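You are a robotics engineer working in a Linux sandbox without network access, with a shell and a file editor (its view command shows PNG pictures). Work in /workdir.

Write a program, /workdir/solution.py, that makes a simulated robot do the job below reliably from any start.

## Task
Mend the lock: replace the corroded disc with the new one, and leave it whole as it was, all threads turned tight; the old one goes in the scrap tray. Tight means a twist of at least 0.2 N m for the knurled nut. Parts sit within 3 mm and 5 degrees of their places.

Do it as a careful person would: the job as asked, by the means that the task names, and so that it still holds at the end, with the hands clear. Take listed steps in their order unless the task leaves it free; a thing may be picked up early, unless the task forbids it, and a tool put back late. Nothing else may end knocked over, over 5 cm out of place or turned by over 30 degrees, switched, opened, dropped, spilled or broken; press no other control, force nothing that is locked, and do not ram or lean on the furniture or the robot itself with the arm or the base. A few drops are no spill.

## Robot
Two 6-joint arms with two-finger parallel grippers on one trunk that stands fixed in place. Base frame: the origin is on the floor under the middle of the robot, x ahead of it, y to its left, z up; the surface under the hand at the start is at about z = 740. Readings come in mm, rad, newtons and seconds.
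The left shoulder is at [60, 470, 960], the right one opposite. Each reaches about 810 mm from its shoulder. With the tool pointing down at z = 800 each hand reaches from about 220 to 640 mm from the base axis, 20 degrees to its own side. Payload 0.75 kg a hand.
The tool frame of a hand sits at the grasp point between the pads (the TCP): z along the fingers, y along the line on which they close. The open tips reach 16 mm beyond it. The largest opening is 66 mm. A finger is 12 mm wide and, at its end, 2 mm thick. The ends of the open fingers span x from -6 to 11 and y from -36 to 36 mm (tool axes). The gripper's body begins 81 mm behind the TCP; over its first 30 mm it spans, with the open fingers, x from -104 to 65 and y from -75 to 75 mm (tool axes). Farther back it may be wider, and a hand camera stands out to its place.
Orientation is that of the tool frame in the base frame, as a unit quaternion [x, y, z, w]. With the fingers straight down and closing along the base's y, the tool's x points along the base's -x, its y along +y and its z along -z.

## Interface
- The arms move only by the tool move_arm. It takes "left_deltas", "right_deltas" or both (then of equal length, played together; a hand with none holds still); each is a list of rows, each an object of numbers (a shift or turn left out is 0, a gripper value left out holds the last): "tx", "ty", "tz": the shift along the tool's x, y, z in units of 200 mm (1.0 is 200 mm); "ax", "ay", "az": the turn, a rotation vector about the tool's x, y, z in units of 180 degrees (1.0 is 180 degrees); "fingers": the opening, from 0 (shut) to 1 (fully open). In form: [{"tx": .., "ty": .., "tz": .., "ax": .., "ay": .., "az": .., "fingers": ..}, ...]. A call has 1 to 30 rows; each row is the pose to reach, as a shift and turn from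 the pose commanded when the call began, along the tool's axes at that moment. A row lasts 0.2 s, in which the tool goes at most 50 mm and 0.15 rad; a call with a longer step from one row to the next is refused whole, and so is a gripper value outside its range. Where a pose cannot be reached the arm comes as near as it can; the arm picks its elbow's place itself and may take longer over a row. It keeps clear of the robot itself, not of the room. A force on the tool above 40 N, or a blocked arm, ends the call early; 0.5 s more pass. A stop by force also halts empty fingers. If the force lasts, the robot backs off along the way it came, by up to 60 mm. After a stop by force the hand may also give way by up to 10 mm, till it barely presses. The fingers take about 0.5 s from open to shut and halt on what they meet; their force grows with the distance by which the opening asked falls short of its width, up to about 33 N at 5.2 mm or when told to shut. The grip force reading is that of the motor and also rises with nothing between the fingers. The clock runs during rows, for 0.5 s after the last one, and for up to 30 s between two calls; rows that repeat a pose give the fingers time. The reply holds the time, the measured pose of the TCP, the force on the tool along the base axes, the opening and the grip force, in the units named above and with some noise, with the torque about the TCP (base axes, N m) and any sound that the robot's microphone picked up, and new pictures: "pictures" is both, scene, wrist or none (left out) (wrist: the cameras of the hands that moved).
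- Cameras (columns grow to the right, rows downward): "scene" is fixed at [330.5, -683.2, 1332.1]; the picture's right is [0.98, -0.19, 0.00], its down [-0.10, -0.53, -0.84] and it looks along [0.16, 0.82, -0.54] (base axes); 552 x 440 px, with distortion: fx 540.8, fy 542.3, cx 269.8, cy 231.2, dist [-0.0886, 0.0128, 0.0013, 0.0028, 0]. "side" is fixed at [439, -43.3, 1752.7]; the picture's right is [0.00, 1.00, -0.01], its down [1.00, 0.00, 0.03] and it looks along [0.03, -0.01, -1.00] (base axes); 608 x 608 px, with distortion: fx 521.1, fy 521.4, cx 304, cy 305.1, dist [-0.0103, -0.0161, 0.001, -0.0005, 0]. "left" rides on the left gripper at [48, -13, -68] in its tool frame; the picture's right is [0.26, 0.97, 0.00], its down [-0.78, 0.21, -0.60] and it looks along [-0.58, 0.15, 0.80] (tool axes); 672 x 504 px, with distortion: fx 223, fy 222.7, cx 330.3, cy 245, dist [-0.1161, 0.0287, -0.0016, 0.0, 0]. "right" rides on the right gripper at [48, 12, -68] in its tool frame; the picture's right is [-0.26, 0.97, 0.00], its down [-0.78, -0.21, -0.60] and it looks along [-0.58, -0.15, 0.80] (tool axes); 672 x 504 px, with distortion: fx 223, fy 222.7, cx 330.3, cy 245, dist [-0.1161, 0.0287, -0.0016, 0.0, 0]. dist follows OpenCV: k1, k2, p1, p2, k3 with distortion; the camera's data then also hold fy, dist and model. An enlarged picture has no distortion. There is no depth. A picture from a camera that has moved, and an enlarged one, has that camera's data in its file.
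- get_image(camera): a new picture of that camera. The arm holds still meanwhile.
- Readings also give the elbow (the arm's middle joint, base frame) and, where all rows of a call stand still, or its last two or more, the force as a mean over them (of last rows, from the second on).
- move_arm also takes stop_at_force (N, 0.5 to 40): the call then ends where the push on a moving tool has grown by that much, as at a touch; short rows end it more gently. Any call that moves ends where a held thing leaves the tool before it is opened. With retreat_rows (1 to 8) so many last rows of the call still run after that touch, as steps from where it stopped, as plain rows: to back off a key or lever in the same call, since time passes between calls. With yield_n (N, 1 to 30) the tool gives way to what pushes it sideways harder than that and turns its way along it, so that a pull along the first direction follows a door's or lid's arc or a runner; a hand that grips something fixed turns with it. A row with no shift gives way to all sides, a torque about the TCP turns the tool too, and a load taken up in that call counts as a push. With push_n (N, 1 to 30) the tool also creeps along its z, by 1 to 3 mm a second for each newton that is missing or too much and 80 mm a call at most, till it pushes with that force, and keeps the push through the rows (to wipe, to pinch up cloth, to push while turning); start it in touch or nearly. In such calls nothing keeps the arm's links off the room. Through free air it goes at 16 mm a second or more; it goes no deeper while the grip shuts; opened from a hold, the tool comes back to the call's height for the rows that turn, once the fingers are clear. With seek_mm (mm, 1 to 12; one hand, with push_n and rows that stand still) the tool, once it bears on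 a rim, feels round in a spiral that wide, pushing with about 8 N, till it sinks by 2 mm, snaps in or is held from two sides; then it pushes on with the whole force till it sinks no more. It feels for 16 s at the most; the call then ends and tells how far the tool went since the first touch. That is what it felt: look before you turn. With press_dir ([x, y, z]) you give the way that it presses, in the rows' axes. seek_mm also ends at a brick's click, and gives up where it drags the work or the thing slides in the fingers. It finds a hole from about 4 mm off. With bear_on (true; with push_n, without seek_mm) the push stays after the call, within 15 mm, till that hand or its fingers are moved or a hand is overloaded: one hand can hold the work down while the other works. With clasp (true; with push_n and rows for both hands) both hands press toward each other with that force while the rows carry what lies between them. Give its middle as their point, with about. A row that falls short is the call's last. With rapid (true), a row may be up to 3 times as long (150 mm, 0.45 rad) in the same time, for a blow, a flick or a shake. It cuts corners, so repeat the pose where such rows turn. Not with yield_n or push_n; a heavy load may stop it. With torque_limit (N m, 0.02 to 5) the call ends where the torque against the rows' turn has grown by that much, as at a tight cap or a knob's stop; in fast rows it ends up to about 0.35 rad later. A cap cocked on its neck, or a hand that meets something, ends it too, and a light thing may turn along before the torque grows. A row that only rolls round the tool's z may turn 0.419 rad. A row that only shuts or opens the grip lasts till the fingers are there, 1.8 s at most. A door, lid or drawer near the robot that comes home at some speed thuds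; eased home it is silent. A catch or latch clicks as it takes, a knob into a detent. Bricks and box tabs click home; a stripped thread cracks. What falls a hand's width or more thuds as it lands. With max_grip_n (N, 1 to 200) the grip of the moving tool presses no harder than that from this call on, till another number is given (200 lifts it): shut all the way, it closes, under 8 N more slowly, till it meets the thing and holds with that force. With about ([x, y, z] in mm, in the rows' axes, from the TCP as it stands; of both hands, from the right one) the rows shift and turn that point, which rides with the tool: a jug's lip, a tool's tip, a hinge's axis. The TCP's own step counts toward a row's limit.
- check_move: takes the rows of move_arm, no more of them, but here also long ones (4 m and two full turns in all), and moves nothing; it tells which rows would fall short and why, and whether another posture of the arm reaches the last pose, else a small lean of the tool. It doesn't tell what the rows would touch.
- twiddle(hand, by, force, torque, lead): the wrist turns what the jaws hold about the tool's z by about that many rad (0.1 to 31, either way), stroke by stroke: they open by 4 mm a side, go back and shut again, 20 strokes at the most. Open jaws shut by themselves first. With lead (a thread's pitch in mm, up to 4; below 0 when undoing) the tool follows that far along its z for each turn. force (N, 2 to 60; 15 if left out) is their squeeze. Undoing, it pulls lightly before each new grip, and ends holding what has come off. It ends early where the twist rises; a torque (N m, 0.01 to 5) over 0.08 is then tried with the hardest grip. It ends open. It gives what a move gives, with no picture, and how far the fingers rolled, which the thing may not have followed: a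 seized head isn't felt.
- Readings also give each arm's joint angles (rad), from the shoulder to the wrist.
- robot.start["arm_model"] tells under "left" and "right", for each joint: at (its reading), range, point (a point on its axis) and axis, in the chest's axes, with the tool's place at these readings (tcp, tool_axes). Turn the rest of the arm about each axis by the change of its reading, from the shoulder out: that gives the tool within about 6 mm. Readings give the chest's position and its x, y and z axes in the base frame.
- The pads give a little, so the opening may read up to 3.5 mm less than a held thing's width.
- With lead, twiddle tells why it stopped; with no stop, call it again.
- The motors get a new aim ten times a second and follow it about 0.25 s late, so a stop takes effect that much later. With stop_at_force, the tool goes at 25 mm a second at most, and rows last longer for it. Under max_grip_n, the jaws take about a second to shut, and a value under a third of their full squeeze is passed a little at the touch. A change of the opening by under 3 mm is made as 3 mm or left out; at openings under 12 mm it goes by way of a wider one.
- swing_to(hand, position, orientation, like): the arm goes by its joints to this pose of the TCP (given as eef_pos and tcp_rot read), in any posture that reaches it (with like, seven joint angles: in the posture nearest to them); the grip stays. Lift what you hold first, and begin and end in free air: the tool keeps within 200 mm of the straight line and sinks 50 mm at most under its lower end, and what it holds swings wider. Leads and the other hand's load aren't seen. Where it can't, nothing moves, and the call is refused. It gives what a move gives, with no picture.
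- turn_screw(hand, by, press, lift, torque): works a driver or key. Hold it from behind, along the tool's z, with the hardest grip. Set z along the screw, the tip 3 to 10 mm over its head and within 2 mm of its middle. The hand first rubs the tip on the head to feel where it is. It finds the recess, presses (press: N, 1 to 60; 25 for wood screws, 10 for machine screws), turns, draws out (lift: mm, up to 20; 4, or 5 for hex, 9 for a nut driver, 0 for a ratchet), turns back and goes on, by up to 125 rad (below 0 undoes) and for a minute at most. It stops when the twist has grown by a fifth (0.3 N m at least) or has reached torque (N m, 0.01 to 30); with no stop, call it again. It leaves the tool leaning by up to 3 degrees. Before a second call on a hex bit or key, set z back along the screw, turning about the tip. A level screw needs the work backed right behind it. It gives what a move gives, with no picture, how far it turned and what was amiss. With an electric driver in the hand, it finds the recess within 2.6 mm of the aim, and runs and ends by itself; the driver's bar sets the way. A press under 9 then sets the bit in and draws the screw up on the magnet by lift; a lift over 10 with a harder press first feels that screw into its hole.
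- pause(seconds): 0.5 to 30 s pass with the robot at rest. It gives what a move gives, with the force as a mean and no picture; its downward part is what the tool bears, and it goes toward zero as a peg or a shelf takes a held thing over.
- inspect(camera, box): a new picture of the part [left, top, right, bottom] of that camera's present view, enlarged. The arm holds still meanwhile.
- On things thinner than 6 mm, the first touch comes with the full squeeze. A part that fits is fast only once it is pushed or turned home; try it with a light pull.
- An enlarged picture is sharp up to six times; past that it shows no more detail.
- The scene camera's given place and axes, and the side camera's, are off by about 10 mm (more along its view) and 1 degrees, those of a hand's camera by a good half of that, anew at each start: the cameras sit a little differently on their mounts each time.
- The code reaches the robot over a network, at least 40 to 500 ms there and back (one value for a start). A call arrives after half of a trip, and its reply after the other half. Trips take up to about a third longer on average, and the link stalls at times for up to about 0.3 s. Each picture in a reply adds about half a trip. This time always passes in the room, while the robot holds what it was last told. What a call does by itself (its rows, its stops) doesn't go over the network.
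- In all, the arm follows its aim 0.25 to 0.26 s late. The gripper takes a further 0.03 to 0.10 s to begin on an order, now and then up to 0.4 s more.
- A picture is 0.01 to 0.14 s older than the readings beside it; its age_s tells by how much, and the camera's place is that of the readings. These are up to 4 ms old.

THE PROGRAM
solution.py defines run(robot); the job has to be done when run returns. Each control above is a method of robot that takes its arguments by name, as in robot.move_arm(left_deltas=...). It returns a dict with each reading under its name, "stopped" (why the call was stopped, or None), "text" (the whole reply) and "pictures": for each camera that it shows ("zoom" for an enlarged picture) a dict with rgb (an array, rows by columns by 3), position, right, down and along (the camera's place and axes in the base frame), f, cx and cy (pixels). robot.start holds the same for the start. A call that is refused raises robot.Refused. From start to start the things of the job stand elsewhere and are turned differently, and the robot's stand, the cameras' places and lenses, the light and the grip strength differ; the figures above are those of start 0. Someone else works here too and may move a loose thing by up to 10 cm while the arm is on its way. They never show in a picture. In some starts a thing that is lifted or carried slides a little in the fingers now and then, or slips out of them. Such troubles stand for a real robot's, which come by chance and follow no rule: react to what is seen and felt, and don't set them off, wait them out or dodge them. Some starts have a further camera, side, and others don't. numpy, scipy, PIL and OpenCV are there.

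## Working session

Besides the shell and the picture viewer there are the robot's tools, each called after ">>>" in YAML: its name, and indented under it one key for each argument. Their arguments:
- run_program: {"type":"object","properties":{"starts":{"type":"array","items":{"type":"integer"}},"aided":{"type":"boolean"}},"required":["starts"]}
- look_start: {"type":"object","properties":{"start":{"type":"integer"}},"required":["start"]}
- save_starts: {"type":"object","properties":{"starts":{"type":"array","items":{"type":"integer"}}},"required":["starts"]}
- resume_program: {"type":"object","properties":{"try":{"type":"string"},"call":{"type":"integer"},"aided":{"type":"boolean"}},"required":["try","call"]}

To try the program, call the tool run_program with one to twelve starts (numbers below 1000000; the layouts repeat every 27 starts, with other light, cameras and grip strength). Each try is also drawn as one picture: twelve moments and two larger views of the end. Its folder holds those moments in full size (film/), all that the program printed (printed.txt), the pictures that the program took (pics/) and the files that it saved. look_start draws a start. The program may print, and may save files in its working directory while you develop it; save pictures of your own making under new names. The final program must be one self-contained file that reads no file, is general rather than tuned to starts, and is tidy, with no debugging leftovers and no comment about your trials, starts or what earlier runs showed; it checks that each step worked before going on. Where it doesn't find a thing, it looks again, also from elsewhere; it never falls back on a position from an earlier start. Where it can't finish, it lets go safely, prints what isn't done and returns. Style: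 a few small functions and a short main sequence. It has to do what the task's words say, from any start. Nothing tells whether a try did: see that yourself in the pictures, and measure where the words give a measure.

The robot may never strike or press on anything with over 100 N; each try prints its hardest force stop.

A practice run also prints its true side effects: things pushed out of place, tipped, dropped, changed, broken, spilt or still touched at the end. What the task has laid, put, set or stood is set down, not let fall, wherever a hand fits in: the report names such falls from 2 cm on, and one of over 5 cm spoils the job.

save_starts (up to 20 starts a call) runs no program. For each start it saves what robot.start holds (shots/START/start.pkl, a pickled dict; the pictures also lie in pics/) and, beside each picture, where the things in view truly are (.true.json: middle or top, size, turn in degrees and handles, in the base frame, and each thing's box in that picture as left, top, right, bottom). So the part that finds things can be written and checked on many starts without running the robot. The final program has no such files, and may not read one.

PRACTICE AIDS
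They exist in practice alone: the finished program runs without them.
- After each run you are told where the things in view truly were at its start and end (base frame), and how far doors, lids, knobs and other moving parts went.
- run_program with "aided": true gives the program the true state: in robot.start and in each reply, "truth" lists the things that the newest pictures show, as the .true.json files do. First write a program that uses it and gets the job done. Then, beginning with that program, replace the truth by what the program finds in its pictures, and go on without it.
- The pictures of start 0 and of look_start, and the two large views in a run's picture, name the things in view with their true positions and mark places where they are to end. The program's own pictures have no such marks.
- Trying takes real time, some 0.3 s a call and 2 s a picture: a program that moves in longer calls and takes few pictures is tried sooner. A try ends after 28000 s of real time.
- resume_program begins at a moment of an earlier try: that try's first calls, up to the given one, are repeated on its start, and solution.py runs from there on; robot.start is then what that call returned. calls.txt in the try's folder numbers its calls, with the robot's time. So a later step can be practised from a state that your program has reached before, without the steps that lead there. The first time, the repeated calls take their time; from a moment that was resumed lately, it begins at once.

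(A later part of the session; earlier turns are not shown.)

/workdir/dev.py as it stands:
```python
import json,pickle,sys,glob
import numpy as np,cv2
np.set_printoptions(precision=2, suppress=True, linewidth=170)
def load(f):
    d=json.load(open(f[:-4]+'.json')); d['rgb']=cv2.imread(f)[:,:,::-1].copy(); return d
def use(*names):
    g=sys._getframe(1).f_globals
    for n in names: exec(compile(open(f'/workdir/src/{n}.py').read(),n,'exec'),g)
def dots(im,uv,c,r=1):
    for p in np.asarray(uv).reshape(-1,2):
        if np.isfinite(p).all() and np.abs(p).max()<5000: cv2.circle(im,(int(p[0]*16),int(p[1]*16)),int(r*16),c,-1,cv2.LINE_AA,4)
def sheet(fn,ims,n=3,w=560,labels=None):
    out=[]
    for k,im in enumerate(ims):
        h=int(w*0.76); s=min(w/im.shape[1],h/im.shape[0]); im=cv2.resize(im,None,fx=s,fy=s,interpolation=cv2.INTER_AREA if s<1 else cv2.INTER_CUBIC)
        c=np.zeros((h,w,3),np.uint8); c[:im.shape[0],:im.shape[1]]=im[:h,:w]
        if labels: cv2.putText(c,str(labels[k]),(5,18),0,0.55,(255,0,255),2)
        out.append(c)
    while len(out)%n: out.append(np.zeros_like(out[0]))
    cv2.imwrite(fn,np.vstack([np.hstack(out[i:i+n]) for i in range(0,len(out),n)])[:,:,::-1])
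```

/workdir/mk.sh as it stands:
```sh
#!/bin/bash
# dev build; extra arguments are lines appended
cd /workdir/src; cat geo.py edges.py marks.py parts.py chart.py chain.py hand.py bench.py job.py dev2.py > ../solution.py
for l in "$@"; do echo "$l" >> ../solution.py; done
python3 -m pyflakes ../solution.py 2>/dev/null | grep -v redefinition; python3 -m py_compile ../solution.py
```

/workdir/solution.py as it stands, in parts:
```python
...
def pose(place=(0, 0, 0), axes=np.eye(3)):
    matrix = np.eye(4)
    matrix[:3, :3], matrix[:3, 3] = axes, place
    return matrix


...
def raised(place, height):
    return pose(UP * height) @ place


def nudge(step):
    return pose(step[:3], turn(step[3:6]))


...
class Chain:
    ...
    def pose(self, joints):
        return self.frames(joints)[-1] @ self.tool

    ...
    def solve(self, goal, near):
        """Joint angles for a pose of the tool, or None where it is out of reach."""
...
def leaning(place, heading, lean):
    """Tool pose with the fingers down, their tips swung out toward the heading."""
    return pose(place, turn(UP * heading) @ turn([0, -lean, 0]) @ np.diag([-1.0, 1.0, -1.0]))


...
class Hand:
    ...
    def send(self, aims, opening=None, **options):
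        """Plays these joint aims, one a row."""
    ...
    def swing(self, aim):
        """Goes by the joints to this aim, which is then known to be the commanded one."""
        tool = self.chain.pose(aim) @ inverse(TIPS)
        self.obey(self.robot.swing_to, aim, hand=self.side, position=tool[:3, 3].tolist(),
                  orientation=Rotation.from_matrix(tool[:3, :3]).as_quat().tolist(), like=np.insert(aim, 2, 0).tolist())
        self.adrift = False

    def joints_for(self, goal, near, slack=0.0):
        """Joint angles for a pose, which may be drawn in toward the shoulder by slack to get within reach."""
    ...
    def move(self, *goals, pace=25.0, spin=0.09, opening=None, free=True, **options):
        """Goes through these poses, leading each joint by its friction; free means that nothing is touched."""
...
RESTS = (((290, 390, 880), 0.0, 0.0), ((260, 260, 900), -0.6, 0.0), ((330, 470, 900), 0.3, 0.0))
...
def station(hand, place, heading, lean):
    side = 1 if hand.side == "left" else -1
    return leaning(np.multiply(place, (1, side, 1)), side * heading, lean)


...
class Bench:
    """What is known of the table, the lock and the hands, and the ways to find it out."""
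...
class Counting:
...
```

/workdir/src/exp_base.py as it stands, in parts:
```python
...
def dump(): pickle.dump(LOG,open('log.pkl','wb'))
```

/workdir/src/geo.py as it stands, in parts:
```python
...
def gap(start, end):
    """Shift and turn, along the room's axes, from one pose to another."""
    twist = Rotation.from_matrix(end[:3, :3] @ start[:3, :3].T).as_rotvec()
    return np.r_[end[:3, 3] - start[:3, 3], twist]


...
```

```bash
cd /workdir; cat > an22.py <<'EOF'
from dev import *
use('geo')
np.set_printoptions(precision=1)
R=pickle.load(open(f'runs/024_start0/R.pkl','rb')); q0=R[0][3]; c0=R[0][7]; a0=R[0][2]; r0=R[0][4]; p0=R[0][8]
for r in R:
    tag,t,aim,j,read,F,T,c,p=r
    print(tag,'aim',np.round((aim-a0)*1e3).astype(int),'q',np.round((c-c0)*1e3).astype(int)[[0,1,3,4,5,6]],'fine',np.round((j-q0)*1e3).astype(int),gap(r0,read)[:3],F,np.round(T*100).astype(int))
EOF
python3 an22.py | sed 's/  */ /g; s/\[ /[/g'
```

```text
start aim [0 0 0 0 0 0] q [0 0 0 0 0 0] fine [0 0 0 0 0 0] [0. 0. 0.] [0.9 0. 2.3] [4 6 5]
j5 aim [0 0 0 0 0 2] q [0 2 14 -2 -16 0] fine [0 -1 16 -2 -18 0] [0.2 0.5 -3.9] [2.6 -1.6 2. ] [11 11 -5]
j5 aim [0 0 0 0 0 4] q [0 2 15 -5 -16 7] fine [0 -2 18 -6 -19 8] [0.3 1.4 -4.3] [1.5 -0.4 0.8] [8 7 -1]
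j5 aim [0 0 0 0 0 6] q [0 2 15 -5 -16 7] fine [0 -2 20 -6 -20 8] [0.2 1.4 -4.7] [0.5 0.3 1. ] [2 7 0]
j5 aim [0 0 0 0 0 8] q [2 2 17 -5 -20 9] fine [0 1 18 -4 -21 7] [0.5 0.9 -5.4] [2.3 -2.6 1.7] [7 11 -4]
j5 aim [0 0 0 0 0 10] q [2 2 19 -5 -20 9] fine [1 1 19 -6 -22 9] [0.3 1. -5.8] [1.3 -0.7 1. ] [2 6 -2]
j5 aim [0 0 0 0 0 12] q [2 2 19 -9 -20 17] fine [0 0 20 -9 -21 18] [0.7 1.8 -5.9] [2.2 -1.1 0.9] [2 4 0]
j5 aim [0 0 0 0 0 14] q [2 2 19 -9 -21 17] fine [0 1 19 -8 -20 16] [0.4 1.9 -6.3] [1.6 -1.8 1.2] [4 5 -1]
j5 aim [0 0 0 0 0 16] q [2 2 21 -9 -21 17] fine [0 1 20 -8 -21 16] [0.1 1.8 -6.7] [0.9 -1.3 0.5] [4 2 0]
j5 aim [0 0 0 0 0 18] q [2 3 21 -9 -21 17] fine [1 1 21 -8 -22 16] [0. 1.8 -6.9] [-0.7 0.2 -0.8] [-2 1 0]
j5 aim [0 0 0 0 0 20] q [2 3 21 -9 -21 21] fine [1 1 22 -9 -22 19] [-0.1 1.7 -7. ] [1.8 -0.8 1.9] [9 9 -3]
j5 aim [0 0 0 0 0 22] q [2 3 21 -9 -23 23] fine [1 2 21 -7 -24 20] [0. 1.3 -7.4] [1.2 -1.7 1.1] [7 6 -2]
j5 aim [0 0 0 0 0 24] q [2 3 22 -9 -23 23] fine [1 2 23 -7 -25 20] [-0.1 1.4 -7.7] [2. -1.3 1.4] [8 4 0]
j5 aim [0 0 0 0 0 26] q [2 3 22 -9 -23 23] fine [1 3 21 -8 -22 21] [-0.1 1.8 -8. ] [-0.7 -0.9 0.8] [10 9 2]
j5 aim [0 0 0 0 0 28] q [2 3 22 -7 -23 28] fine [0 2 24 -7 -24 29] [-0.3 1.7 -8.2] [1.6 -1.5 0.7] [7 2 -1]
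j5 aim [0 0 0 0 0 30] q [2 3 24 -7 -23 28] fine [1 2 25 -7 -25 29] [-0.4 1.7 -8.4] [1.1 -0.8 1.6] [8 2 -2]
j5 aim [0 0 0 0 0 32] q [2 3 21 -7 -18 37] fine [1 2 22 -6 -19 35] [-1. 2. -7.9] [-4.5 4.8 0. ] [-2 -6 2]
j4 aim [0 0 0 0 2 32] q [2 3 21 -7 -18 37] fine [1 3 20 -6 -18 36] [-0.9 1.8 -7.7] [-2.4 1.9 -0.6] [-5 -6 2]
j4 aim [0 0 0 0 4 32] q [2 3 21 -7 -18 37] fine [1 3 21 -6 -18 35] [-0.9 1.9 -7.8] [0. 0.1 -0.1] [1 0 3]
j4 aim [0 0 0 0 6 32] q [2 5 19 -9 -14 37] fine [1 3 20 -9 -15 36] [-1.1 2.6 -7.9] [-2.6 3.6 -0.5] [-12 -4 0]
j4 aim [0 0 0 0 8 32] q [2 5 19 -9 -13 37] fine [1 3 20 -9 -15 36] [-1.2 2.5 -7.9] [-0.6 0.9 0.7] [-3 0 -2]
j4 aim [0 0 0 0 10 32] q [2 5 19 -9 -13 37] fine [1 3 20 -9 -15 36] [-1.2 2.5 -8. ] [-0.2 0.8 -0.1] [-9 -3 2]
j4 aim [0 0 0 0 12 32] q [2 5 19 -9 0 37] fine [1 3 20 -7 -2 35] [-3.2 4.3 -8.3] [-4. 3.3 -0.4] [-9 -11 -2]
j4 aim [0 0 0 0 14 32] q [2 5 17 -9 0 37] fine [1 4 18 -7 0 35] [-3. 4.1 -8.1] [-3. 3.2 -0.7] [-5 -10 -1]
j4 aim [0 0 0 0 16 32] q [2 5 17 -9 0 37] fine [1 4 18 -7 0 35] [-3. 4.1 -8.1] [0.2 -0.1 0. ] [4 -1 0]
j4 aim [0 0 0 0 18 32] q [2 5 17 -9 0 37] fine [1 3 19 -7 -1 35] [-3.1 4.2 -8.2] [0.4 -0.1 0.6] [0 -3 1]
j4 aim [0 0 0 0 20 32] q [2 5 17 -9 0 37] fine [1 4 19 -7 -2 35] [-3.1 4.2 -8.4] [-0.3 -0.1 0.6] [3 -1 -2]
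j4 aim [0 0 0 0 22 32] q [2 5 21 -9 -2 37] fine [2 5 20 -9 -1 35] [-3.5 4.5 -9.5] [3. -3. 1.4] [6 9 -3]
j4 aim [0 0 0 0 24 32] q [2 5 22 -7 3 38] fine [1 4 24 -7 1 37] [-4.3 5.3 -9.9] [-1.3 1.7 -1.3] [-5 -7 -2]
j4 aim [0 0 0 0 26 32] q [2 5 22 -7 3 38] fine [1 5 21 -6 4 37] [-4.4 5.3 -10. ] [0.5 -0.4 0.8] [0 -3 4]
j4 aim [0 0 0 0 28 32] q [2 5 22 -7 3 38] fine [1 5 22 -6 3 37] [-4.5 5.3 -10.1] [0.2 0.3 0.4] [2 -5 1]
j4 aim [0 0 0 0 30 32] q [2 5 22 -9 8 38] fine [2 4 23 -8 8 36] [-5.3 6.3 -10.3] [-0.3 0.8 -1. ] [-8 -6 -6]
j4 aim [0 0 0 0 32 32] q [2 5 22 -9 8 38] fine [2 4 23 -8 8 36] [-5.4 6.3 -10.3] [0.7 -0.1 0.7] [0 1 0]
j0 aim [1 0 0 0 32 32] q [3 5 24 -9 8 38] fine [2 4 26 -8 7 36] [-5.9 6.6 -11.1] [3.1 -2.9 0.6] [8 9 -1]
j0 aim [2 0 0 0 32 32] q [3 5 24 -9 8 38] fine [2 3 28 -8 6 38] [-6.1 6.6 -11.2] [0.2 0. -0.3] [-1 2 0]
j0 aim [3 0 0 0 32 32] q [5 5 26 -9 8 42] fine [5 4 25 -10 8 40] [-6.9 5.8 -11. ] [1.2 -2.2 1.7] [1 1 -3]
j0 aim [4 0 0 0 32 32] q [7 5 26 -9 8 42] fine [5 5 23 -9 11 40] [-7.1 5.7 -11.1] [0.8 -0.1 0.8] [2 4 2]
j0 aim [5 0 0 0 32 32] q [7 5 26 -5 10 35] fine [6 2 30 -5 6 35] [-8.5 5.1 -11.2] [-2.3 2.2 -0.4] [-8 -6 2]
j0 aim [6 0 0 0 32 32] q [7 5 24 -5 10 35] fine [6 2 29 -5 6 35] [-8.5 5. -11.1] [-1.1 1.9 -1.1] [-2 -9 0]
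j0 aim [7 0 0 0 32 32] q [7 5 24 -5 10 35] fine [6 2 29 -5 7 35] [-8.6 4.9 -11. ] [-1.5 1.6 -0.9] [-6 -10 4]
j0 aim [8 0 0 0 32 32] q [7 7 24 -5 12 35] fine [7 5 23 -6 12 37] [-8.7 4.6 -10.9] [-3.5 3.2 -1. ] [-9 -10 0]
j0 aim [9 0 0 0 32 32] q [9 7 22 -5 12 35] fine [8 5 23 -4 12 34] [-9. 4. -10.7] [-2.6 3.4 -0.5] [-9 -8 0]
j0 aim [10 0 0 0 32 32] q [10 7 21 -5 14 35] fine [9 7 19 -3 16 33] [-9.5 3.3 -10.6] [-3.8 3.5 -1.1] [-3 -9 -3]
j0 aim [11 0 0 0 32 32] q [10 7 21 -5 15 37] fine [10 6 19 -4 16 34] [-9.9 3. -10.3] [-2.8 3.8 -0.3] [-11 -7 5]
j0 aim [12 0 0 0 32 32] q [12 7 19 -5 15 37] fine [10 5 22 -2 13 33] [-9.9 2.8 -10.2] [-1. 0. 0.] [4 -1 -3]
j0 aim [13 0 0 0 32 32] q [12 7 19 -5 15 37] fine [11 5 21 -3 13 35] [-10.3 2.3 -10. ] [-0.3 1.9 -0.6] [-2 1 -3]
j0 aim [14 0 0 0 32 32] q [12 7 19 -5 15 38] fine [11 5 21 -3 13 35] [-10.4 2.2 -10. ] [-0.2 1. 0.8] [-1 -1 -1]
z aim [14 1 1 0 30 32] q [14 7 19 -5 15 38] fine [13 5 19 -3 14 37] [-11.1 1.3 -9.9] [-4.4 3.6 -1. ] [-6 -8 -1]
z aim [14 1 3 0 28 32] q [14 7 17 -5 15 38] fine [13 6 17 -3 16 37] [-11. 1.1 -9.6] [-3.9 4.2 -1. ] [-3 -2 -4]
z aim [14 2 4 0 26 32] q [14 7 17 -5 15 40] fine [13 7 16 -3 16 37] [-11. 0.9 -9.6] [-0.6 0.3 1.2] [7 0 -1]
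z aim [14 2 5 0 24 32] q [16 7 17 -5 14 40] fine [14 6 18 -4 13 39] [-11.1 0.6 -9.9] [0.7 -0.5 0.9] [9 7 -3]
z aim [14 3 7 0 22 32] q [16 9 17 -5 12 40] fine [15 5 20 -5 9 39] [-11. 0.4 -10.1] [1.4 -0.7 0.1] [9 8 -2]
z aim [14 3 8 0 21 32] q [16 9 19 -5 12 40] fine [15 5 22 -5 8 39] [-11.1 0.5 -10.4] [0.2 -0.2 1. ] [0 10 -4]
z aim [14 4 9 0 19 32] q [16 9 19 -5 8 37] fine [14 6 22 -3 5 34] [-10.5 0.1 -10.6] [2.6 -2. 1.1] [4 12 1]
z aim [14 5 11 0 17 32] q [16 9 19 -5 8 37] fine [15 6 21 -6 6 35] [-10.6 0.2 -10.9] [-0.8 -0.3 1.1] [6 7 4]
z aim [14 5 12 0 15 32] q [16 9 21 -5 7 37] fine [15 8 20 -6 6 35] [-10.4 -0. -11.2] [-0.3 0.2 0.4] [10 12 5]
z aim [14 6 13 0 13 32] q [16 9 21 -5 7 37] fine [15 8 21 -6 5 35] [-10.5 -0. -11.5] [-0.7 1.1 0. ] [8 12 4]
z aim [14 6 15 0 11 32] q [16 9 21 -5 3 37] fine [16 9 20 -7 3 37] [-10.4 -0.7 -11.8] [1.4 -1.1 1.2] [8 8 0]
z aim [14 7 16 0 9 32] q [16 10 21 -5 3 37] fine [16 9 21 -7 2 37] [-10.5 -0.7 -12.1] [-0.7 1.6 1. ] [3 3 0]
z aim [14 8 17 0 7 32] q [16 10 22 -5 0 37] fine [15 9 22 -5 0 35] [-10.4 -0.8 -12.4] [0.9 -0.6 1.7] [7 16 0]
z aim [14 8 18 0 5 32] q [16 10 22 -5 0 37] fine [16 10 22 -7 0 37] [-10.5 -0.7 -12.8] [-1.1 0.7 0.3] [6 11 6]
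z aim [14 9 20 0 4 32] q [17 10 22 -5 0 37] fine [16 11 21 -7 -1 37] [-10.3 -0.8 -13.2] [-0.8 0.4 1.1] [8 9 2]
z aim [14 9 21 0 2 32] q [17 12 22 -5 -4 37] fine [16 11 22 -6 -4 36] [-9.9 -1.3 -13.5] [-0.6 0.4 2.1] [8 12 2]
z aim [14 10 22 0 0 32] q [17 12 24 -5 -6 35] fine [16 11 23 -6 -6 36] [-10. -1.3 -13.9] [-0.4 0.5 1.8] [6 12 -5]
z aim [14 11 23 0 -2 32] q [17 12 24 -5 -7 35] fine [16 12 24 -6 -7 36] [-10. -1.3 -14.4] [0.5 1. 2.2] [12 7 2]
z aim [14 11 25 0 -4 32] q [17 14 26 -5 -9 35] fine [16 12 24 -6 -8 36] [-10. -1.4 -14.8] [-0.3 -0.5 1. ] [4 8 -1]
z aim [14 12 26 0 -6 32] q [17 14 26 -5 -9 35] fine [16 13 24 -6 -9 36] [-9.9 -1.4 -15.3] [0.4 -0.3 1.5] [8 13 -3]
```

```bash
cd /workdir; cat > src/e18.py <<'EOF'


def run(robot):
    robot=Counting(robot); b=Bench(robot); R=[]
    import os
    mode={319:0}.get(int(robot.start['left_eef_pos'][0]),None)
    d=[t for t in robot.start['truth'] if t['name']=='scrap tray'][0]['centre']
    mode={553:0,411:1,387:2}.get(int(round(d[0])),3)
    h=b.hands[0]
    h.swing(h.joints_for(station(h,*RESTS[0]),h.joints)+h.lead.mean(0))
    def rec(tag,x=None): R.append((tag,robot.last['time'],h.aim.copy(),h.joints.copy(),h.read.copy(),h.force.copy(),h.torque.copy(),np.array(robot.last['left_joint angles']),h.chain.pose(h.aim),x))
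    rng=np.random.default_rng(int(d[0]))
    if mode<3:
        P=leaning((400,200,880),np.radians([0,0,-45][mode]),[0,0,0.2][mode])
        h.move(raised(P,20)); h.move(P,pace=7); h.send([h.aim]*3)
        A=h.chain.pose(h.aim); A=pose(A[:3,3],P[:3,:3]); h.send([h.chain.solve(A,h.aim)]*4); rec('start')
        W=A@pose((0,0,-216))
        axis=[(0,0,1),(1,0,0),(0,0,1)][mode]
        for k in list(range(1,26))+list(range(24,-1,-1))+[20,5,15,0,25,10,20,5]:
            h.send([h.chain.solve(W@nudge(np.r_[0,0,0,np.array(axis)*k*1.5e-3])@pose((0,0,216)),h.aim)]*2); rec('r',k*1.5)
    else:
        for trial in range(9):
            P=leaning((467+rng.normal()*2,60+rng.normal()*20,850),np.radians(-45+rng.normal()*3),0.2)
            h.move(raised(P,40)); h.move(raised(P,24),pace=8); h.send([h.aim]*2); rec('a',gap(raised(P,24),h.now))
            P=pose((*rng.normal(size=2),0))@P
            for z in (14,6,3,-3):
                h.send([h.chain.solve(pose(gap(h.now,raised(P,z))[:3]*s)@h.chain.pose(h.aim),h.aim) for s in (0.5,1,1,1)]); rec(f'z{z}',gap(raised(P,z),h.now))
    pickle.dump(R,open('R.pkl','wb'))
EOF
./mk.sh; cat src/e18.py >> solution.py; python3 -m py_compile solution.py
```

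```text
(no output)
```

>>> run_program:
  starts: [0,1,2,3,4,5]
  aided: true

```text
start 0: the program ran to its end; ended at 80 s after 63 calls; force stops 0; side effects: none; picture: runs/025_start0/film.png
truly, at the start (base frame, mm): disc middle [322.0, 194.0, 746.0], turned -169.0 degrees; lock cover middle [467.0, 22.0, 781.0], turned -90.0 degrees; knurled nut middle [467.0, -52.0, 797.0], turned -90.0 degrees; lock knob middle [467.0, 95.0, 799.0], turned -90.0 degrees; lock knob middle [467.0, 49.0, 799.0], turned -90.0 degrees; lock knob middle [467.0, 3.0, 799.0], turned -90.0 degrees; scrap top [553.0, 272.0, 744.0], turned -88.0 degrees; scrap tray middle [553.0, 272.0, 751.0], turned -88.0 degrees; leaflet middle [678.0, -100.0, 873.0], turned -75.0 degrees
truly, at the end (base frame, mm): disc middle [322.0, 194.0, 746.0], turned -169.0 degrees; lock cover middle [467.0, 22.0, 781.0], turned -90.0 degrees; knurled nut middle [467.0, -52.0, 797.0], turned -90.0 degrees; lock knob middle [467.0, 95.0, 799.0], turned -90.0 degrees; lock knob middle [467.0, 49.0, 799.0], turned -90.0 degrees; lock knob middle [467.0, 3.0, 799.0], turned -90.0 degrees; scrap top [553.0, 272.0, 744.0], turned -88.0 degrees; scrap tray middle [553.0, 272.0, 751.0], turned -88.0 degrees; leaflet middle [678.0, -100.0, 873.0], turned -75.0 degrees

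start 1: the program ran to its end; ended at 75 s after 63 calls; force stops 0; side effects: none; picture: runs/025_start1/film.png
truly, at the start (base frame, mm): disc middle [277.0, -110.0, 746.0], turned -108.0 degrees; lock cover middle [467.0, 72.0, 781.0], turned -90.0 degrees; knurled nut middle [467.0, -2.0, 797.0], turned -90.0 degrees; lock knob middle [467.0, 144.0, 799.0], turned -90.0 degrees; lock knob middle [467.0, 98.0, 799.0], turned -90.0 degrees; lock knob middle [467.0, 53.0, 799.0], turned -90.0 degrees; scrap top [411.0, 363.0, 744.0], turned -109.0 degrees; scrap tray middle [411.0, 363.0, 751.0], turned -109.0 degrees; leaflet middle [746.0, 110.0, 873.0], turned -87.0 degrees
truly, at the end (base frame, mm): disc middle [277.0, -110.0, 746.0], turned -108.0 degrees; lock cover middle [467.0, 72.0, 781.0], turned -90.0 degrees; knurled nut middle [467.0, -2.0, 797.0], turned -90.0 degrees; lock knob middle [467.0, 144.0, 799.0], turned -90.0 degrees; lock knob middle [467.0, 98.0, 799.0], turned -90.0 degrees; lock knob middle [467.0, 53.0, 799.0], turned -90.0 degrees; scrap top [411.0, 363.0, 744.0], turned -109.0 degrees; scrap tray middle [411.0, 363.0, 751.0], turned -109.0 degrees; leaflet middle [746.0, 110.0, 873.0], turned -87.0 degrees

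start 2: the program ran to its end; ended at 68 s after 63 calls; force stops 0; side effects: none; picture: runs/025_start2/film.png
truly, at the start (base frame, mm): disc middle [517.0, -255.0, 746.0], turned 178.0 degrees; lock cover middle [467.0, 23.0, 781.0], turned -90.0 degrees; knurled nut middle [467.0, -51.0, 797.0], turned -90.0 degrees; lock knob middle [467.0, 95.0, 799.0], turned -90.0 degrees; lock knob middle [467.0, 49.0, 799.0], turned -90.0 degrees; lock knob middle [467.0, 3.0, 799.0], turned -90.0 degrees; scrap top [387.0, 233.0, 744.0], turned -61.0 degrees; scrap tray middle [387.0, 233.0, 751.0], turned -61.0 degrees; leaflet middle [719.0, 52.0, 873.0], turned -108.0 degrees
truly, at the end (base frame, mm): disc middle [517.0, -255.0, 746.0], turned 178.0 degrees; lock cover middle [467.0, 23.0, 781.0], turned -90.0 degrees; knurled nut middle [467.0, -51.0, 797.0], turned -90.0 degrees; lock knob middle [467.0, 95.0, 799.0], turned -90.0 degrees; lock knob middle [467.0, 49.0, 799.0], turned -90.0 degrees; lock knob middle [467.0, 3.0, 799.0], turned -90.0 degrees; scrap top [387.0, 233.0, 744.0], turned -61.0 degrees; scrap tray middle [387.0, 233.0, 751.0], turned -61.0 degrees; leaflet middle [719.0, 52.0, 873.0], turned -108.0 degrees

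start 3: the program ran to its end; ended at 118 s after 64 calls; force stops 0; side effects: none; picture: runs/025_start3/film.png
truly, at the start (base frame, mm): disc middle [401.0, -229.0, 746.0], turned 157.0 degrees; lock cover middle [467.0, 22.0, 781.0], turned -90.0 degrees; knurled nut middle [467.0, -52.0, 797.0], turned -90.0 degrees; lock knob middle [467.0, 95.0, 799.0], turned -90.0 degrees; lock knob middle [467.0, 49.0, 799.0], turned -90.0 degrees; lock knob middle [467.0, 3.0, 799.0], turned -90.0 degrees; scrap top [512.0, 274.0, 744.0], turned -52.0 degrees; scrap tray middle [512.0, 274.0, 751.0], turned -52.0 degrees; leaflet middle [780.0, -88.0, 873.0], turned -99.0 degrees
truly, at the end (base frame, mm): disc middle [401.0, -229.0, 746.0], turned 157.0 degrees; lock cover middle [467.0, 22.0, 781.0], turned -90.0 degrees; knurled nut middle [467.0, -52.0, 797.0], turned -90.0 degrees; lock knob middle [467.0, 95.0, 799.0], turned -90.0 degrees; lock knob middle [467.0, 49.0, 799.0], turned -90.0 degrees; lock knob middle [467.0, 3.0, 799.0], turned -90.0 degrees; scrap top [512.0, 274.0, 744.0], turned -52.0 degrees; scrap tray middle [512.0, 274.0, 751.0], turned -52.0 degrees; leaflet middle [780.0, -88.0, 873.0], turned -99.0 degrees

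start 4: the program ran to its end; ended at 95 s after 64 calls; force stops 0; side effects: none; picture: runs/025_start4/film.png
truly, at the start (base frame, mm): disc middle [294.0, -137.0, 746.0], turned -87.0 degrees; lock cover middle [467.0, 22.0, 781.0], turned -90.0 degrees; knurled nut middle [467.0, -52.0, 797.0], turned -90.0 degrees; lock knob middle [467.0, 95.0, 799.0], turned -90.0 degrees; lock knob middle [467.0, 49.0, 799.0], turned -90.0 degrees; lock knob middle [467.0, 3.0, 799.0], turned -90.0 degrees; scrap top [474.0, 341.0, 744.0], turned -120.0 degrees; scrap tray middle [474.0, 341.0, 751.0], turned -120.0 degrees
truly, at the end (base frame, mm): disc middle [294.0, -137.0, 746.0], turned -87.0 degrees; lock cover middle [467.0, 22.0, 781.0], turned -90.0 degrees; knurled nut middle [467.0, -52.0, 797.0], turned -90.0 degrees; lock knob middle [467.0, 95.0, 799.0], turned -90.0 degrees; lock knob middle [467.0, 49.0, 799.0], turned -90.0 degrees; lock knob middle [467.0, 3.0, 799.0], turned -90.0 degrees; scrap top [474.0, 341.0, 744.0], turned -120.0 degrees; scrap tray middle [474.0, 341.0, 751.0], turned -120.0 degrees; leaflet middle [777.0, 49.0, 873.0], turned -70.0 degrees

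start 5: the program ran to its end; ended at 67 s after 63 calls; force stops 0; side effects: none; picture: runs/025_start5/film.png
truly, at the start (base frame, mm): disc middle [553.0, 17.0, 746.0], turned -146.0 degrees; lock cover middle [467.0, 22.0, 781.0], turned -90.0 degrees; knurled nut middle [467.0, -52.0, 797.0], turned -90.0 degrees; lock knob middle [467.0, 95.0, 799.0], turned -90.0 degrees; lock knob middle [467.0, 49.0, 799.0], turned -90.0 degrees; lock knob middle [467.0, 3.0, 799.0], turned -90.0 degrees; scrap top [411.0, 283.0, 744.0], turned -126.0 degrees; scrap tray middle [411.0, 283.0, 751.0], turned -126.0 degrees
truly, at the end (base frame, mm): disc middle [553.0, 17.0, 746.0], turned -146.0 degrees; lock cover middle [467.0, 22.0, 781.0], turned -90.0 degrees; knurled nut middle [467.0, -52.0, 797.0], turned -90.0 degrees; lock knob middle [467.0, 95.0, 799.0], turned -90.0 degrees; lock knob middle [467.0, 49.0, 799.0], turned -90.0 degrees; lock knob middle [467.0, 3.0, 799.0], turned -90.0 degrees; scrap top [411.0, 283.0, 744.0], turned -126.0 degrees; scrap tray middle [411.0, 283.0, 751.0], turned -126.0 degrees; leaflet middle [745.0, 18.0, 873.0], turned -107.0 degrees
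```

```bash
cd /workdir; cat > an22.py <<'EOF'
from dev import *
use('geo')
np.set_printoptions(precision=1)
for s in range(6):
  R=pickle.load(open(f'runs/025_start{s}/R.pkl','rb')); q0=R[0][3]; c0=R[0][7]; a0=R[0][2]; r0=R[0][4]; p0=R[0][8]
  if R[0][0]=='start':
    print(s,'k ',[r[9] for r in R[1:]])
    for j in range(6): print(' q',j,[int(round((r[7]-c0)[[0,1,3,4,5,6]][j]*1e3)) for r in R[1:]])
  else:
    for tag in ('a','z14','z6','z3','z-3'):
        E=np.array([r[9][:3] for r in R if r[0]==tag]); print(s,tag,'mean',E.mean(0),'sd',E.std(0),'lat',np.linalg.norm(E[:,:2],axis=1))
EOF
python3 an22.py | sed 's/  */ /g; s/\[ /[/g; s/,//g'
```

```text
0 k [1.5 3.0 4.5 6.0 7.5 9.0 10.5 12.0 13.5 15.0 16.5 18.0 19.5 21.0 22.5 24.0 25.5 27.0 28.5 30.0 31.5 33.0 34.5 36.0 37.5 36.0 34.5 33.0 31.5 30.0 28.5 27.0 25.5 24.0 22.5 21.0 19.5 18.0 16.5 15.0 13.5 12.0 10.5 9.0 7.5 6.0 4.5 3.0 1.5 0.0 30.0 7.5 22.5 0.0 37.5 15.0 30.0 7.5]
 q 0 [0 -1 -1 -1 -1 -1 -1 -3 -3 -3 -3 -3 -3 -3 -3 -3 -3 -3 -3 -3 -3 -3 -3 -3 -3 -3 -3 -3 -3 -3 -3 -3 -3 -3 -3 -3 -3 -3 -3 -3 -3 -3 -3 -3 -3 -3 -3 -3 -3 -3 -3 -3 -3 -3 -3 -3 -3 -3]
 q 1 [0 0 0 0 2 2 2 2 2 2 2 2 2 3 3 3 3 3 3 3 3 3 3 3 3 3 3 3 5 5 5 5 5 5 5 5 5 5 5 5 5 5 5 5 5 5 5 5 5 5 5 5 5 5 5 5 5 5]
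 q 2 [-2 -2 -2 -2 -2 -2 0 0 0 0 0 0 0 0 -2 -2 -2 -2 -2 0 0 0 0 0 2 2 2 2 2 2 2 4 4 4 4 4 5 5 4 4 4 4 4 4 4 4 2 2 2 2 2 2 2 2 2 2 0 0]
 q 3 [0 0 0 -2 -2 -2 -2 1 1 1 1 1 0 0 0 0 0 0 0 0 0 0 0 0 0 0 0 0 0 0 0 0 0 0 0 0 0 0 0 0 0 0 0 0 0 0 0 0 0 0 0 0 0 0 0 0 0 0]
 q 4 [0 0 0 4 -3 -3 -3 -3 -3 -3 -3 -3 4 4 0 0 0 0 0 -1 -1 -1 -1 -3 -3 -3 -3 -3 -3 -3 -3 -3 -3 -3 -3 -5 -5 -5 -5 -3 -3 -3 -3 -3 -3 -3 -3 -3 -3 -3 -3 -3 -3 -3 -3 -3 -3 -3]
 q 5 [0 0 0 -4 -4 -4 -4 -16 -16 -16 -16 -16 -17 -17 -23 -23 -23 -23 -23 -30 -30 -30 -35 -35 -35 -35 -35 -35 -35 -35 -35 -35 -28 -26 -26 -26 -26 -23 -21 -21 -21 -21 -16 -16 -16 -16 -10 -10 -10 -7 -28 -14 -17 -2 -31 -17 -24 -9]
1 k [1.5 3.0 4.5 6.0 7.5 9.0 10.5 12.0 13.5 15.0 16.5 18.0 19.5 21.0 22.5 24.0 25.5 27.0 28.5 30.0 31.5 33.0 34.5 36.0 37.5 36.0 34.5 33.0 31.5 30.0 28.5 27.0 25.5 24.0 22.5 21.0 19.5 18.0 16.5 15.0 13.5 12.0 10.5 9.0 7.5 6.0 4.5 3.0 1.5 0.0 30.0 7.5 22.5 0.0 37.5 15.0 30.0 7.5]
 q 0 [0 0 0 0 0 0 0 -1 -1 -1 -1 -1 -1 -1 -1 -1 -1 -1 -1 -1 -1 0 0 0 0 0 0 0 0 0 0 0 0 0 0 -1 -1 -1 -1 -1 -1 -1 -1 -1 -1 -1 -1 -1 -1 -1 -1 -1 -1 -1 -1 -1 0 0]
 q 1 [0 0 0 0 2 2 4 4 4 4 6 6 6 6 7 7 7 9 9 9 9 9 9 9 9 11 11 11 11 11 11 11 11 11 11 11 11 11 11 11 12 12 12 12 12 12 12 12 12 12 12 12 12 12 14 14 14 14]
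 q 2 [0 0 0 0 0 -1 -1 -1 -1 -1 -1 -3 -3 -3 -5 -5 -5 -5 -5 -7 -7 -7 -7 -7 -7 -5 -5 -5 -5 -3 -3 -3 -3 -3 -1 -1 -1 -1 -3 -3 -3 -5 -5 -5 -5 -5 -5 -5 -5 -5 -5 -5 -7 -5 -5 -5 -7 -7]
 q 3 [0 4 4 4 4 4 12 12 12 12 12 12 19 19 19 19 19 19 19 19 28 28 28 28 28 28 28 28 28 28 28 28 28 28 28 28 28 19 19 19 19 18 18 18 9 9 9 9 9 9 28 9 18 9 33 19 25 9]
 q 4 [0 0 0 2 2 2 0 -1 -1 -1 -1 -1 -1 -1 -5 -5 -5 -5 -5 -5 -5 -5 -7 -10 -10 -10 -10 -10 -12 -12 -12 -12 -8 -8 -8 -8 -8 -7 -5 -5 -5 -1 -1 -1 -1 -1 0 0 0 2 -1 6 4 4 -8 -5 -10 -1]
 q 5 [0 0 0 0 -1 -1 -5 -5 -5 -5 -5 -5 -8 -8 -8 -8 -8 -8 -8 -8 -8 -8 -8 -8 -8 -8 -8 -8 -8 -8 -8 -8 -8 -8 -8 -8 -8 -10 -10 -10 -10 -10 -10 -10 -5 -5 -5 -5 -5 -5 -12 -8 -8 -8 -14 -8 -8 -3]
2 k [1.5 3.0 4.5 6.0 7.5 9.0 10.5 12.0 13.5 15.0 16.5 18.0 19.5 21.0 22.5 24.0 25.5 27.0 28.5 30.0 31.5 33.0 34.5 36.0 37.5 36.0 34.5 33.0 31.5 30.0 28.5 27.0 25.5 24.0 22.5 21.0 19.5 18.0 16.5 15.0 13.5 12.0 10.5 9.0 7.5 6.0 4.5 3.0 1.5 0.0 30.0 7.5 22.5 0.0 37.5 15.0 30.0 7.5]
 q 0 [0 0 0 0 0 0 2 2 2 2 2 2 4 4 4 6 6 6 6 6 6 6 6 6 6 6 4 4 4 6 6 6 6 6 6 6 6 6 6 6 6 6 6 6 6 6 6 6 6 6 6 6 6 6 7 7 7 7]
 q 1 [0 2 2 2 2 2 2 2 2 2 2 2 2 3 3 3 3 3 3 3 3 3 3 3 3 3 3 3 3 3 5 5 5 5 5 5 5 5 5 5 5 5 5 5 5 5 5 5 5 5 5 5 5 5 5 5 5 5]
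 q 2 [0 0 0 2 2 2 2 2 2 2 2 2 2 3 3 3 3 3 3 3 3 3 3 3 3 3 3 3 3 3 3 3 3 3 3 3 3 3 3 3 3 3 3 3 3 3 3 3 3 3 2 2 2 2 2 2 2 2]
 q 3 [0 0 0 0 0 0 0 0 0 0 0 0 0 0 0 0 0 0 0 0 0 0 -2 -2 -2 -2 -2 -2 -5 -5 -5 -5 -5 -5 -2 -2 -2 -2 -7 -7 -7 -7 -7 -5 -5 -4 -4 -4 -4 -9 -9 -5 -7 -4 -9 -5 -7 -4]
 q 4 [0 0 0 0 0 1 1 1 1 0 0 0 0 0 0 0 0 0 0 0 0 0 -2 -2 -2 -2 -2 -2 -2 -2 -2 -2 -2 -2 -2 -2 -2 0 0 0 0 0 0 0 0 0 1 1 1 1 1 1 1 1 1 1 1 1]
 q 5 [0 2 2 -3 -3 -3 -3 -3 -5 -7 -7 -7 -7 -9 -12 -12 -12 -19 -19 -19 -24 -26 -26 -26 -33 -33 -33 -33 -24 -23 -23 -23 -23 -23 -21 -17 -17 -17 -5 -5 -5 -5 -5 0 0 0 0 0 0 12 -12 0 -5 7 -19 -7 -10 -3]
3 a mean [0.5 -0.3 -1. ] sd [0.7 0.7 1.6] lat [0.7 0.7 2. 0.9 1.3 1.7 0.1 0.4 1. ]
3 z14 mean [0.2 0.3 0. ] sd [1. 0.7 2. ] lat [1. 1. 2.5 0.9 0.8 1. 0.4 1.5 1.4]
3 z6 mean [-0.1 -0.1 1.1] sd [0.7 0.5 1.6] lat [0.7 0.9 1. 0.6 0.9 1.4 0.6 0.4 0.6]
3 z3 mean [-0.1 0.1 -0.1] sd [0.8 0.7 2.7] lat [0.6 1.1 1.6 0.3 1.2 0.8 1.6 1.3 0.3]
3 z-3 mean [0.1 -0. 1.1] sd [0.7 0.8 2.1] lat [0.5 0.8 1.2 0.5 1. 2.3 1.3 0.6 0.7]
4 a mean [0.1 -0. -0.6] sd [0.6 0.6 1.1] lat [0.5 0.3 1. 1.1 1. 0.5 0.4 1.2 0.9]
4 z14 mean [0.7 0.2 0.3] sd [0.8 0.5 0.6] lat [1.1 0.3 1.5 1.2 2. 1.6 0.9 0.8 0.8]
4 z6 mean [-0. 0.4 0.3] sd [0.6 0.6 0.5] lat [0.6 0.4 1.5 1. 1.2 1.2 0.3 0.6 0.8]
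4 z3 mean [-0.2 -0.1 -0.3] sd [0.4 0.4 0.7] lat [0.8 0.4 0.4 0.7 0.3 0.2 0.3 0.8 0.8]
4 z-3 mean [-0.3 -0.2 0.2] sd [0.4 0.4 0.7] lat [0.8 0.2 0.6 0.6 0.3 1.1 0.8 0.9 0.5]
5 k [1.5 3.0 4.5 6.0 7.5 9.0 10.5 12.0 13.5 15.0 16.5 18.0 19.5 21.0 22.5 24.0 25.5 27.0 28.5 30.0 31.5 33.0 34.5 36.0 37.5 36.0 34.5 33.0 31.5 30.0 28.5 27.0 25.5 24.0 22.5 21.0 19.5 18.0 16.5 15.0 13.5 12.0 10.5 9.0 7.5 6.0 4.5 3.0 1.5 0.0 30.0 7.5 22.5 0.0 37.5 15.0 30.0 7.5]
 q 0 [0 0 0 0 0 0 0 0 0 0 0 0 0 0 0 0 0 0 0 0 0 0 0 0 0 0 0 0 0 0 0 0 0 0 0 0 0 -2 -2 -2 -2 -2 -2 -2 -2 -2 -2 -2 -2 -2 -2 -2 -2 -2 0 0 0 0]
 q 1 [2 4 4 4 4 4 5 5 5 5 5 5 5 5 5 7 7 7 7 7 7 7 7 7 9 9 9 9 9 9 9 9 9 9 9 9 9 9 9 9 9 10 10 10 10 10 10 10 10 10 10 10 10 10 10 10 12 12]
 q 2 [0 -2 -2 -2 -4 -4 -2 -2 -2 -2 -2 -2 -4 -4 -4 -4 -6 -6 -6 -6 -7 -6 -6 -6 -6 -6 -6 -6 -6 -4 -2 -2 -2 -4 -4 -4 -4 -4 -4 -4 -4 -4 -6 -6 -6 -6 -6 -6 -7 -7 -7 -7 -6 -6 -6 -6 -6 -6]
 q 3 [0 0 0 0 0 4 4 4 4 7 7 7 7 9 9 21 21 21 21 21 25 25 25 25 25 25 25 27 27 27 27 20 20 20 20 20 20 14 14 14 14 9 9 9 9 9 4 4 4 4 20 4 16 0 28 11 18 4]
 q 4 [0 2 2 2 2 -2 -2 -2 -4 -4 -4 -4 -4 -5 -5 -5 -5 -5 -5 -5 -18 -18 -18 -18 -18 -18 -18 -18 -18 -18 -19 -14 -14 -12 -12 -12 -12 -9 -9 -9 -7 -2 -2 -2 -2 -2 5 5 5 5 -11 -5 -9 3 -16 -4 -11 -2]
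 q 5 [0 0 0 0 0 0 0 0 0 0 0 0 0 0 0 -7 -7 -7 -7 -5 -7 -7 -7 -7 -7 -7 -7 -7 -7 -7 -9 -5 -5 -5 -5 -5 -5 -5 -5 -5 -5 -5 -5 -5 -5 -5 -5 -5 -5 -5 -9 -2 -5 2 -5 -7 -7 0]
```

```bash
cd /workdir; cat > src/e19.py <<'EOF'


def run(robot):
    robot=Counting(robot); b=Bench(robot); R=[]
    h=b.hands[0]
    h.swing(h.joints_for(station(h,*RESTS[0]),h.joints)+h.lead.mean(0))
    def rec(tag,x=None): R.append((tag,robot.last['time'],h.aim.copy(),h.joints.copy(),h.read.copy(),h.force.copy(),h.torque.copy(),np.array(robot.last['left_joint angles']),h.chain.pose(h.aim),x))
    P=leaning((467,60,880),np.radians(-45),0.2)
    h.move(raised(P,20)); h.move(P,pace=7); h.swing(h.aim); h.swing(h.aim); rec('start'); a=h.aim
    for k in list(range(1,16))+list(range(14,-1,-1)):
        h.swing(a+np.array([0,0,0,1,0,1])*k*2e-3); rec('r',k*2)
    pickle.dump(R,open('R.pkl','wb'))
EOF
./mk.sh; cat src/e19.py >> solution.py; python3 -m py_compile solution.py
```

```text
(no output)
```

>>> run_program:
  starts: [3]
  aided: true

```text
start 3: the program ran to its end; ended at 49 s after 35 calls; force stops 0; side effects: none; picture: runs/026_start3/film.png
truly, at the start (base frame, mm): disc middle [401.0, -229.0, 746.0], turned 157.0 degrees; lock cover middle [467.0, 22.0, 781.0], turned -90.0 degrees; knurled nut middle [467.0, -52.0, 797.0], turned -90.0 degrees; lock knob middle [467.0, 95.0, 799.0], turned -90.0 degrees; lock knob middle [467.0, 49.0, 799.0], turned -90.0 degrees; lock knob middle [467.0, 3.0, 799.0], turned -90.0 degrees; scrap top [512.0, 274.0, 744.0], turned -52.0 degrees; scrap tray middle [512.0, 274.0, 751.0], turned -52.0 degrees; leaflet middle [780.0, -88.0, 873.0], turned -99.0 degrees
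truly, at the end (base frame, mm): disc middle [401.0, -229.0, 746.0], turned 157.0 degrees; lock cover middle [467.0, 22.0, 781.0], turned -90.0 degrees; knurled nut middle [467.0, -52.0, 797.0], turned -90.0 degrees; lock knob middle [467.0, 95.0, 799.0], turned -90.0 degrees; lock knob middle [467.0, 49.0, 799.0], turned -90.0 degrees; lock knob middle [467.0, 3.0, 799.0], turned -90.0 degrees; scrap top [512.0, 274.0, 744.0], turned -52.0 degrees; scrap tray middle [512.0, 274.0, 751.0], turned -52.0 degrees; leaflet middle [780.0, -88.0, 873.0], turned -99.0 degrees
```

```bash
cd /workdir; sed -i 's/for s in range(6):/for s in (3,):/; s/025_/026_/' an22.py; python3 an22.py | sed 's/  */ /g; s/\[ /[/g; s/,//g'; tail -4 runs/026_start3/calls.txt
```

```text
3 k [2 4 6 8 10 12 14 16 18 20 22 24 26 28 30 28 26 24 22 20 18 16 14 12 10 8 6 4 2 0]
 q 0 [0 1 1 1 1 1 1 1 3 3 3 3 3 3 3 3 3 3 3 3 3 3 3 3 3 3 3 3 3 3]
 q 1 [0 0 0 0 0 0 1 1 1 1 1 1 1 1 3 3 3 3 3 3 3 5 5 5 5 5 5 5 5 5]
 q 2 [0 0 2 2 2 2 2 2 2 2 3 3 3 3 3 2 2 2 0 0 -2 -2 0 0 0 0 0 0 0 0]
 q 3 [0 0 0 0 0 8 8 8 8 10 17 17 17 24 26 26 26 26 22 22 15 15 10 10 10 6 6 1 1 -2]
 q 4 [0 0 0 0 0 -1 -1 -1 -1 -1 -1 -1 -1 -1 0 0 0 0 7 7 7 7 6 6 6 6 6 6 6 6]
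 q 5 [0 2 2 13 13 13 13 20 20 21 21 28 28 28 28 28 28 28 23 23 23 23 20 20 20 14 14 11 9 6]
32 45.1 s swing_to
33 46.3 s swing_to
34 47.5 s swing_to
35 48.7 s swing_to
```

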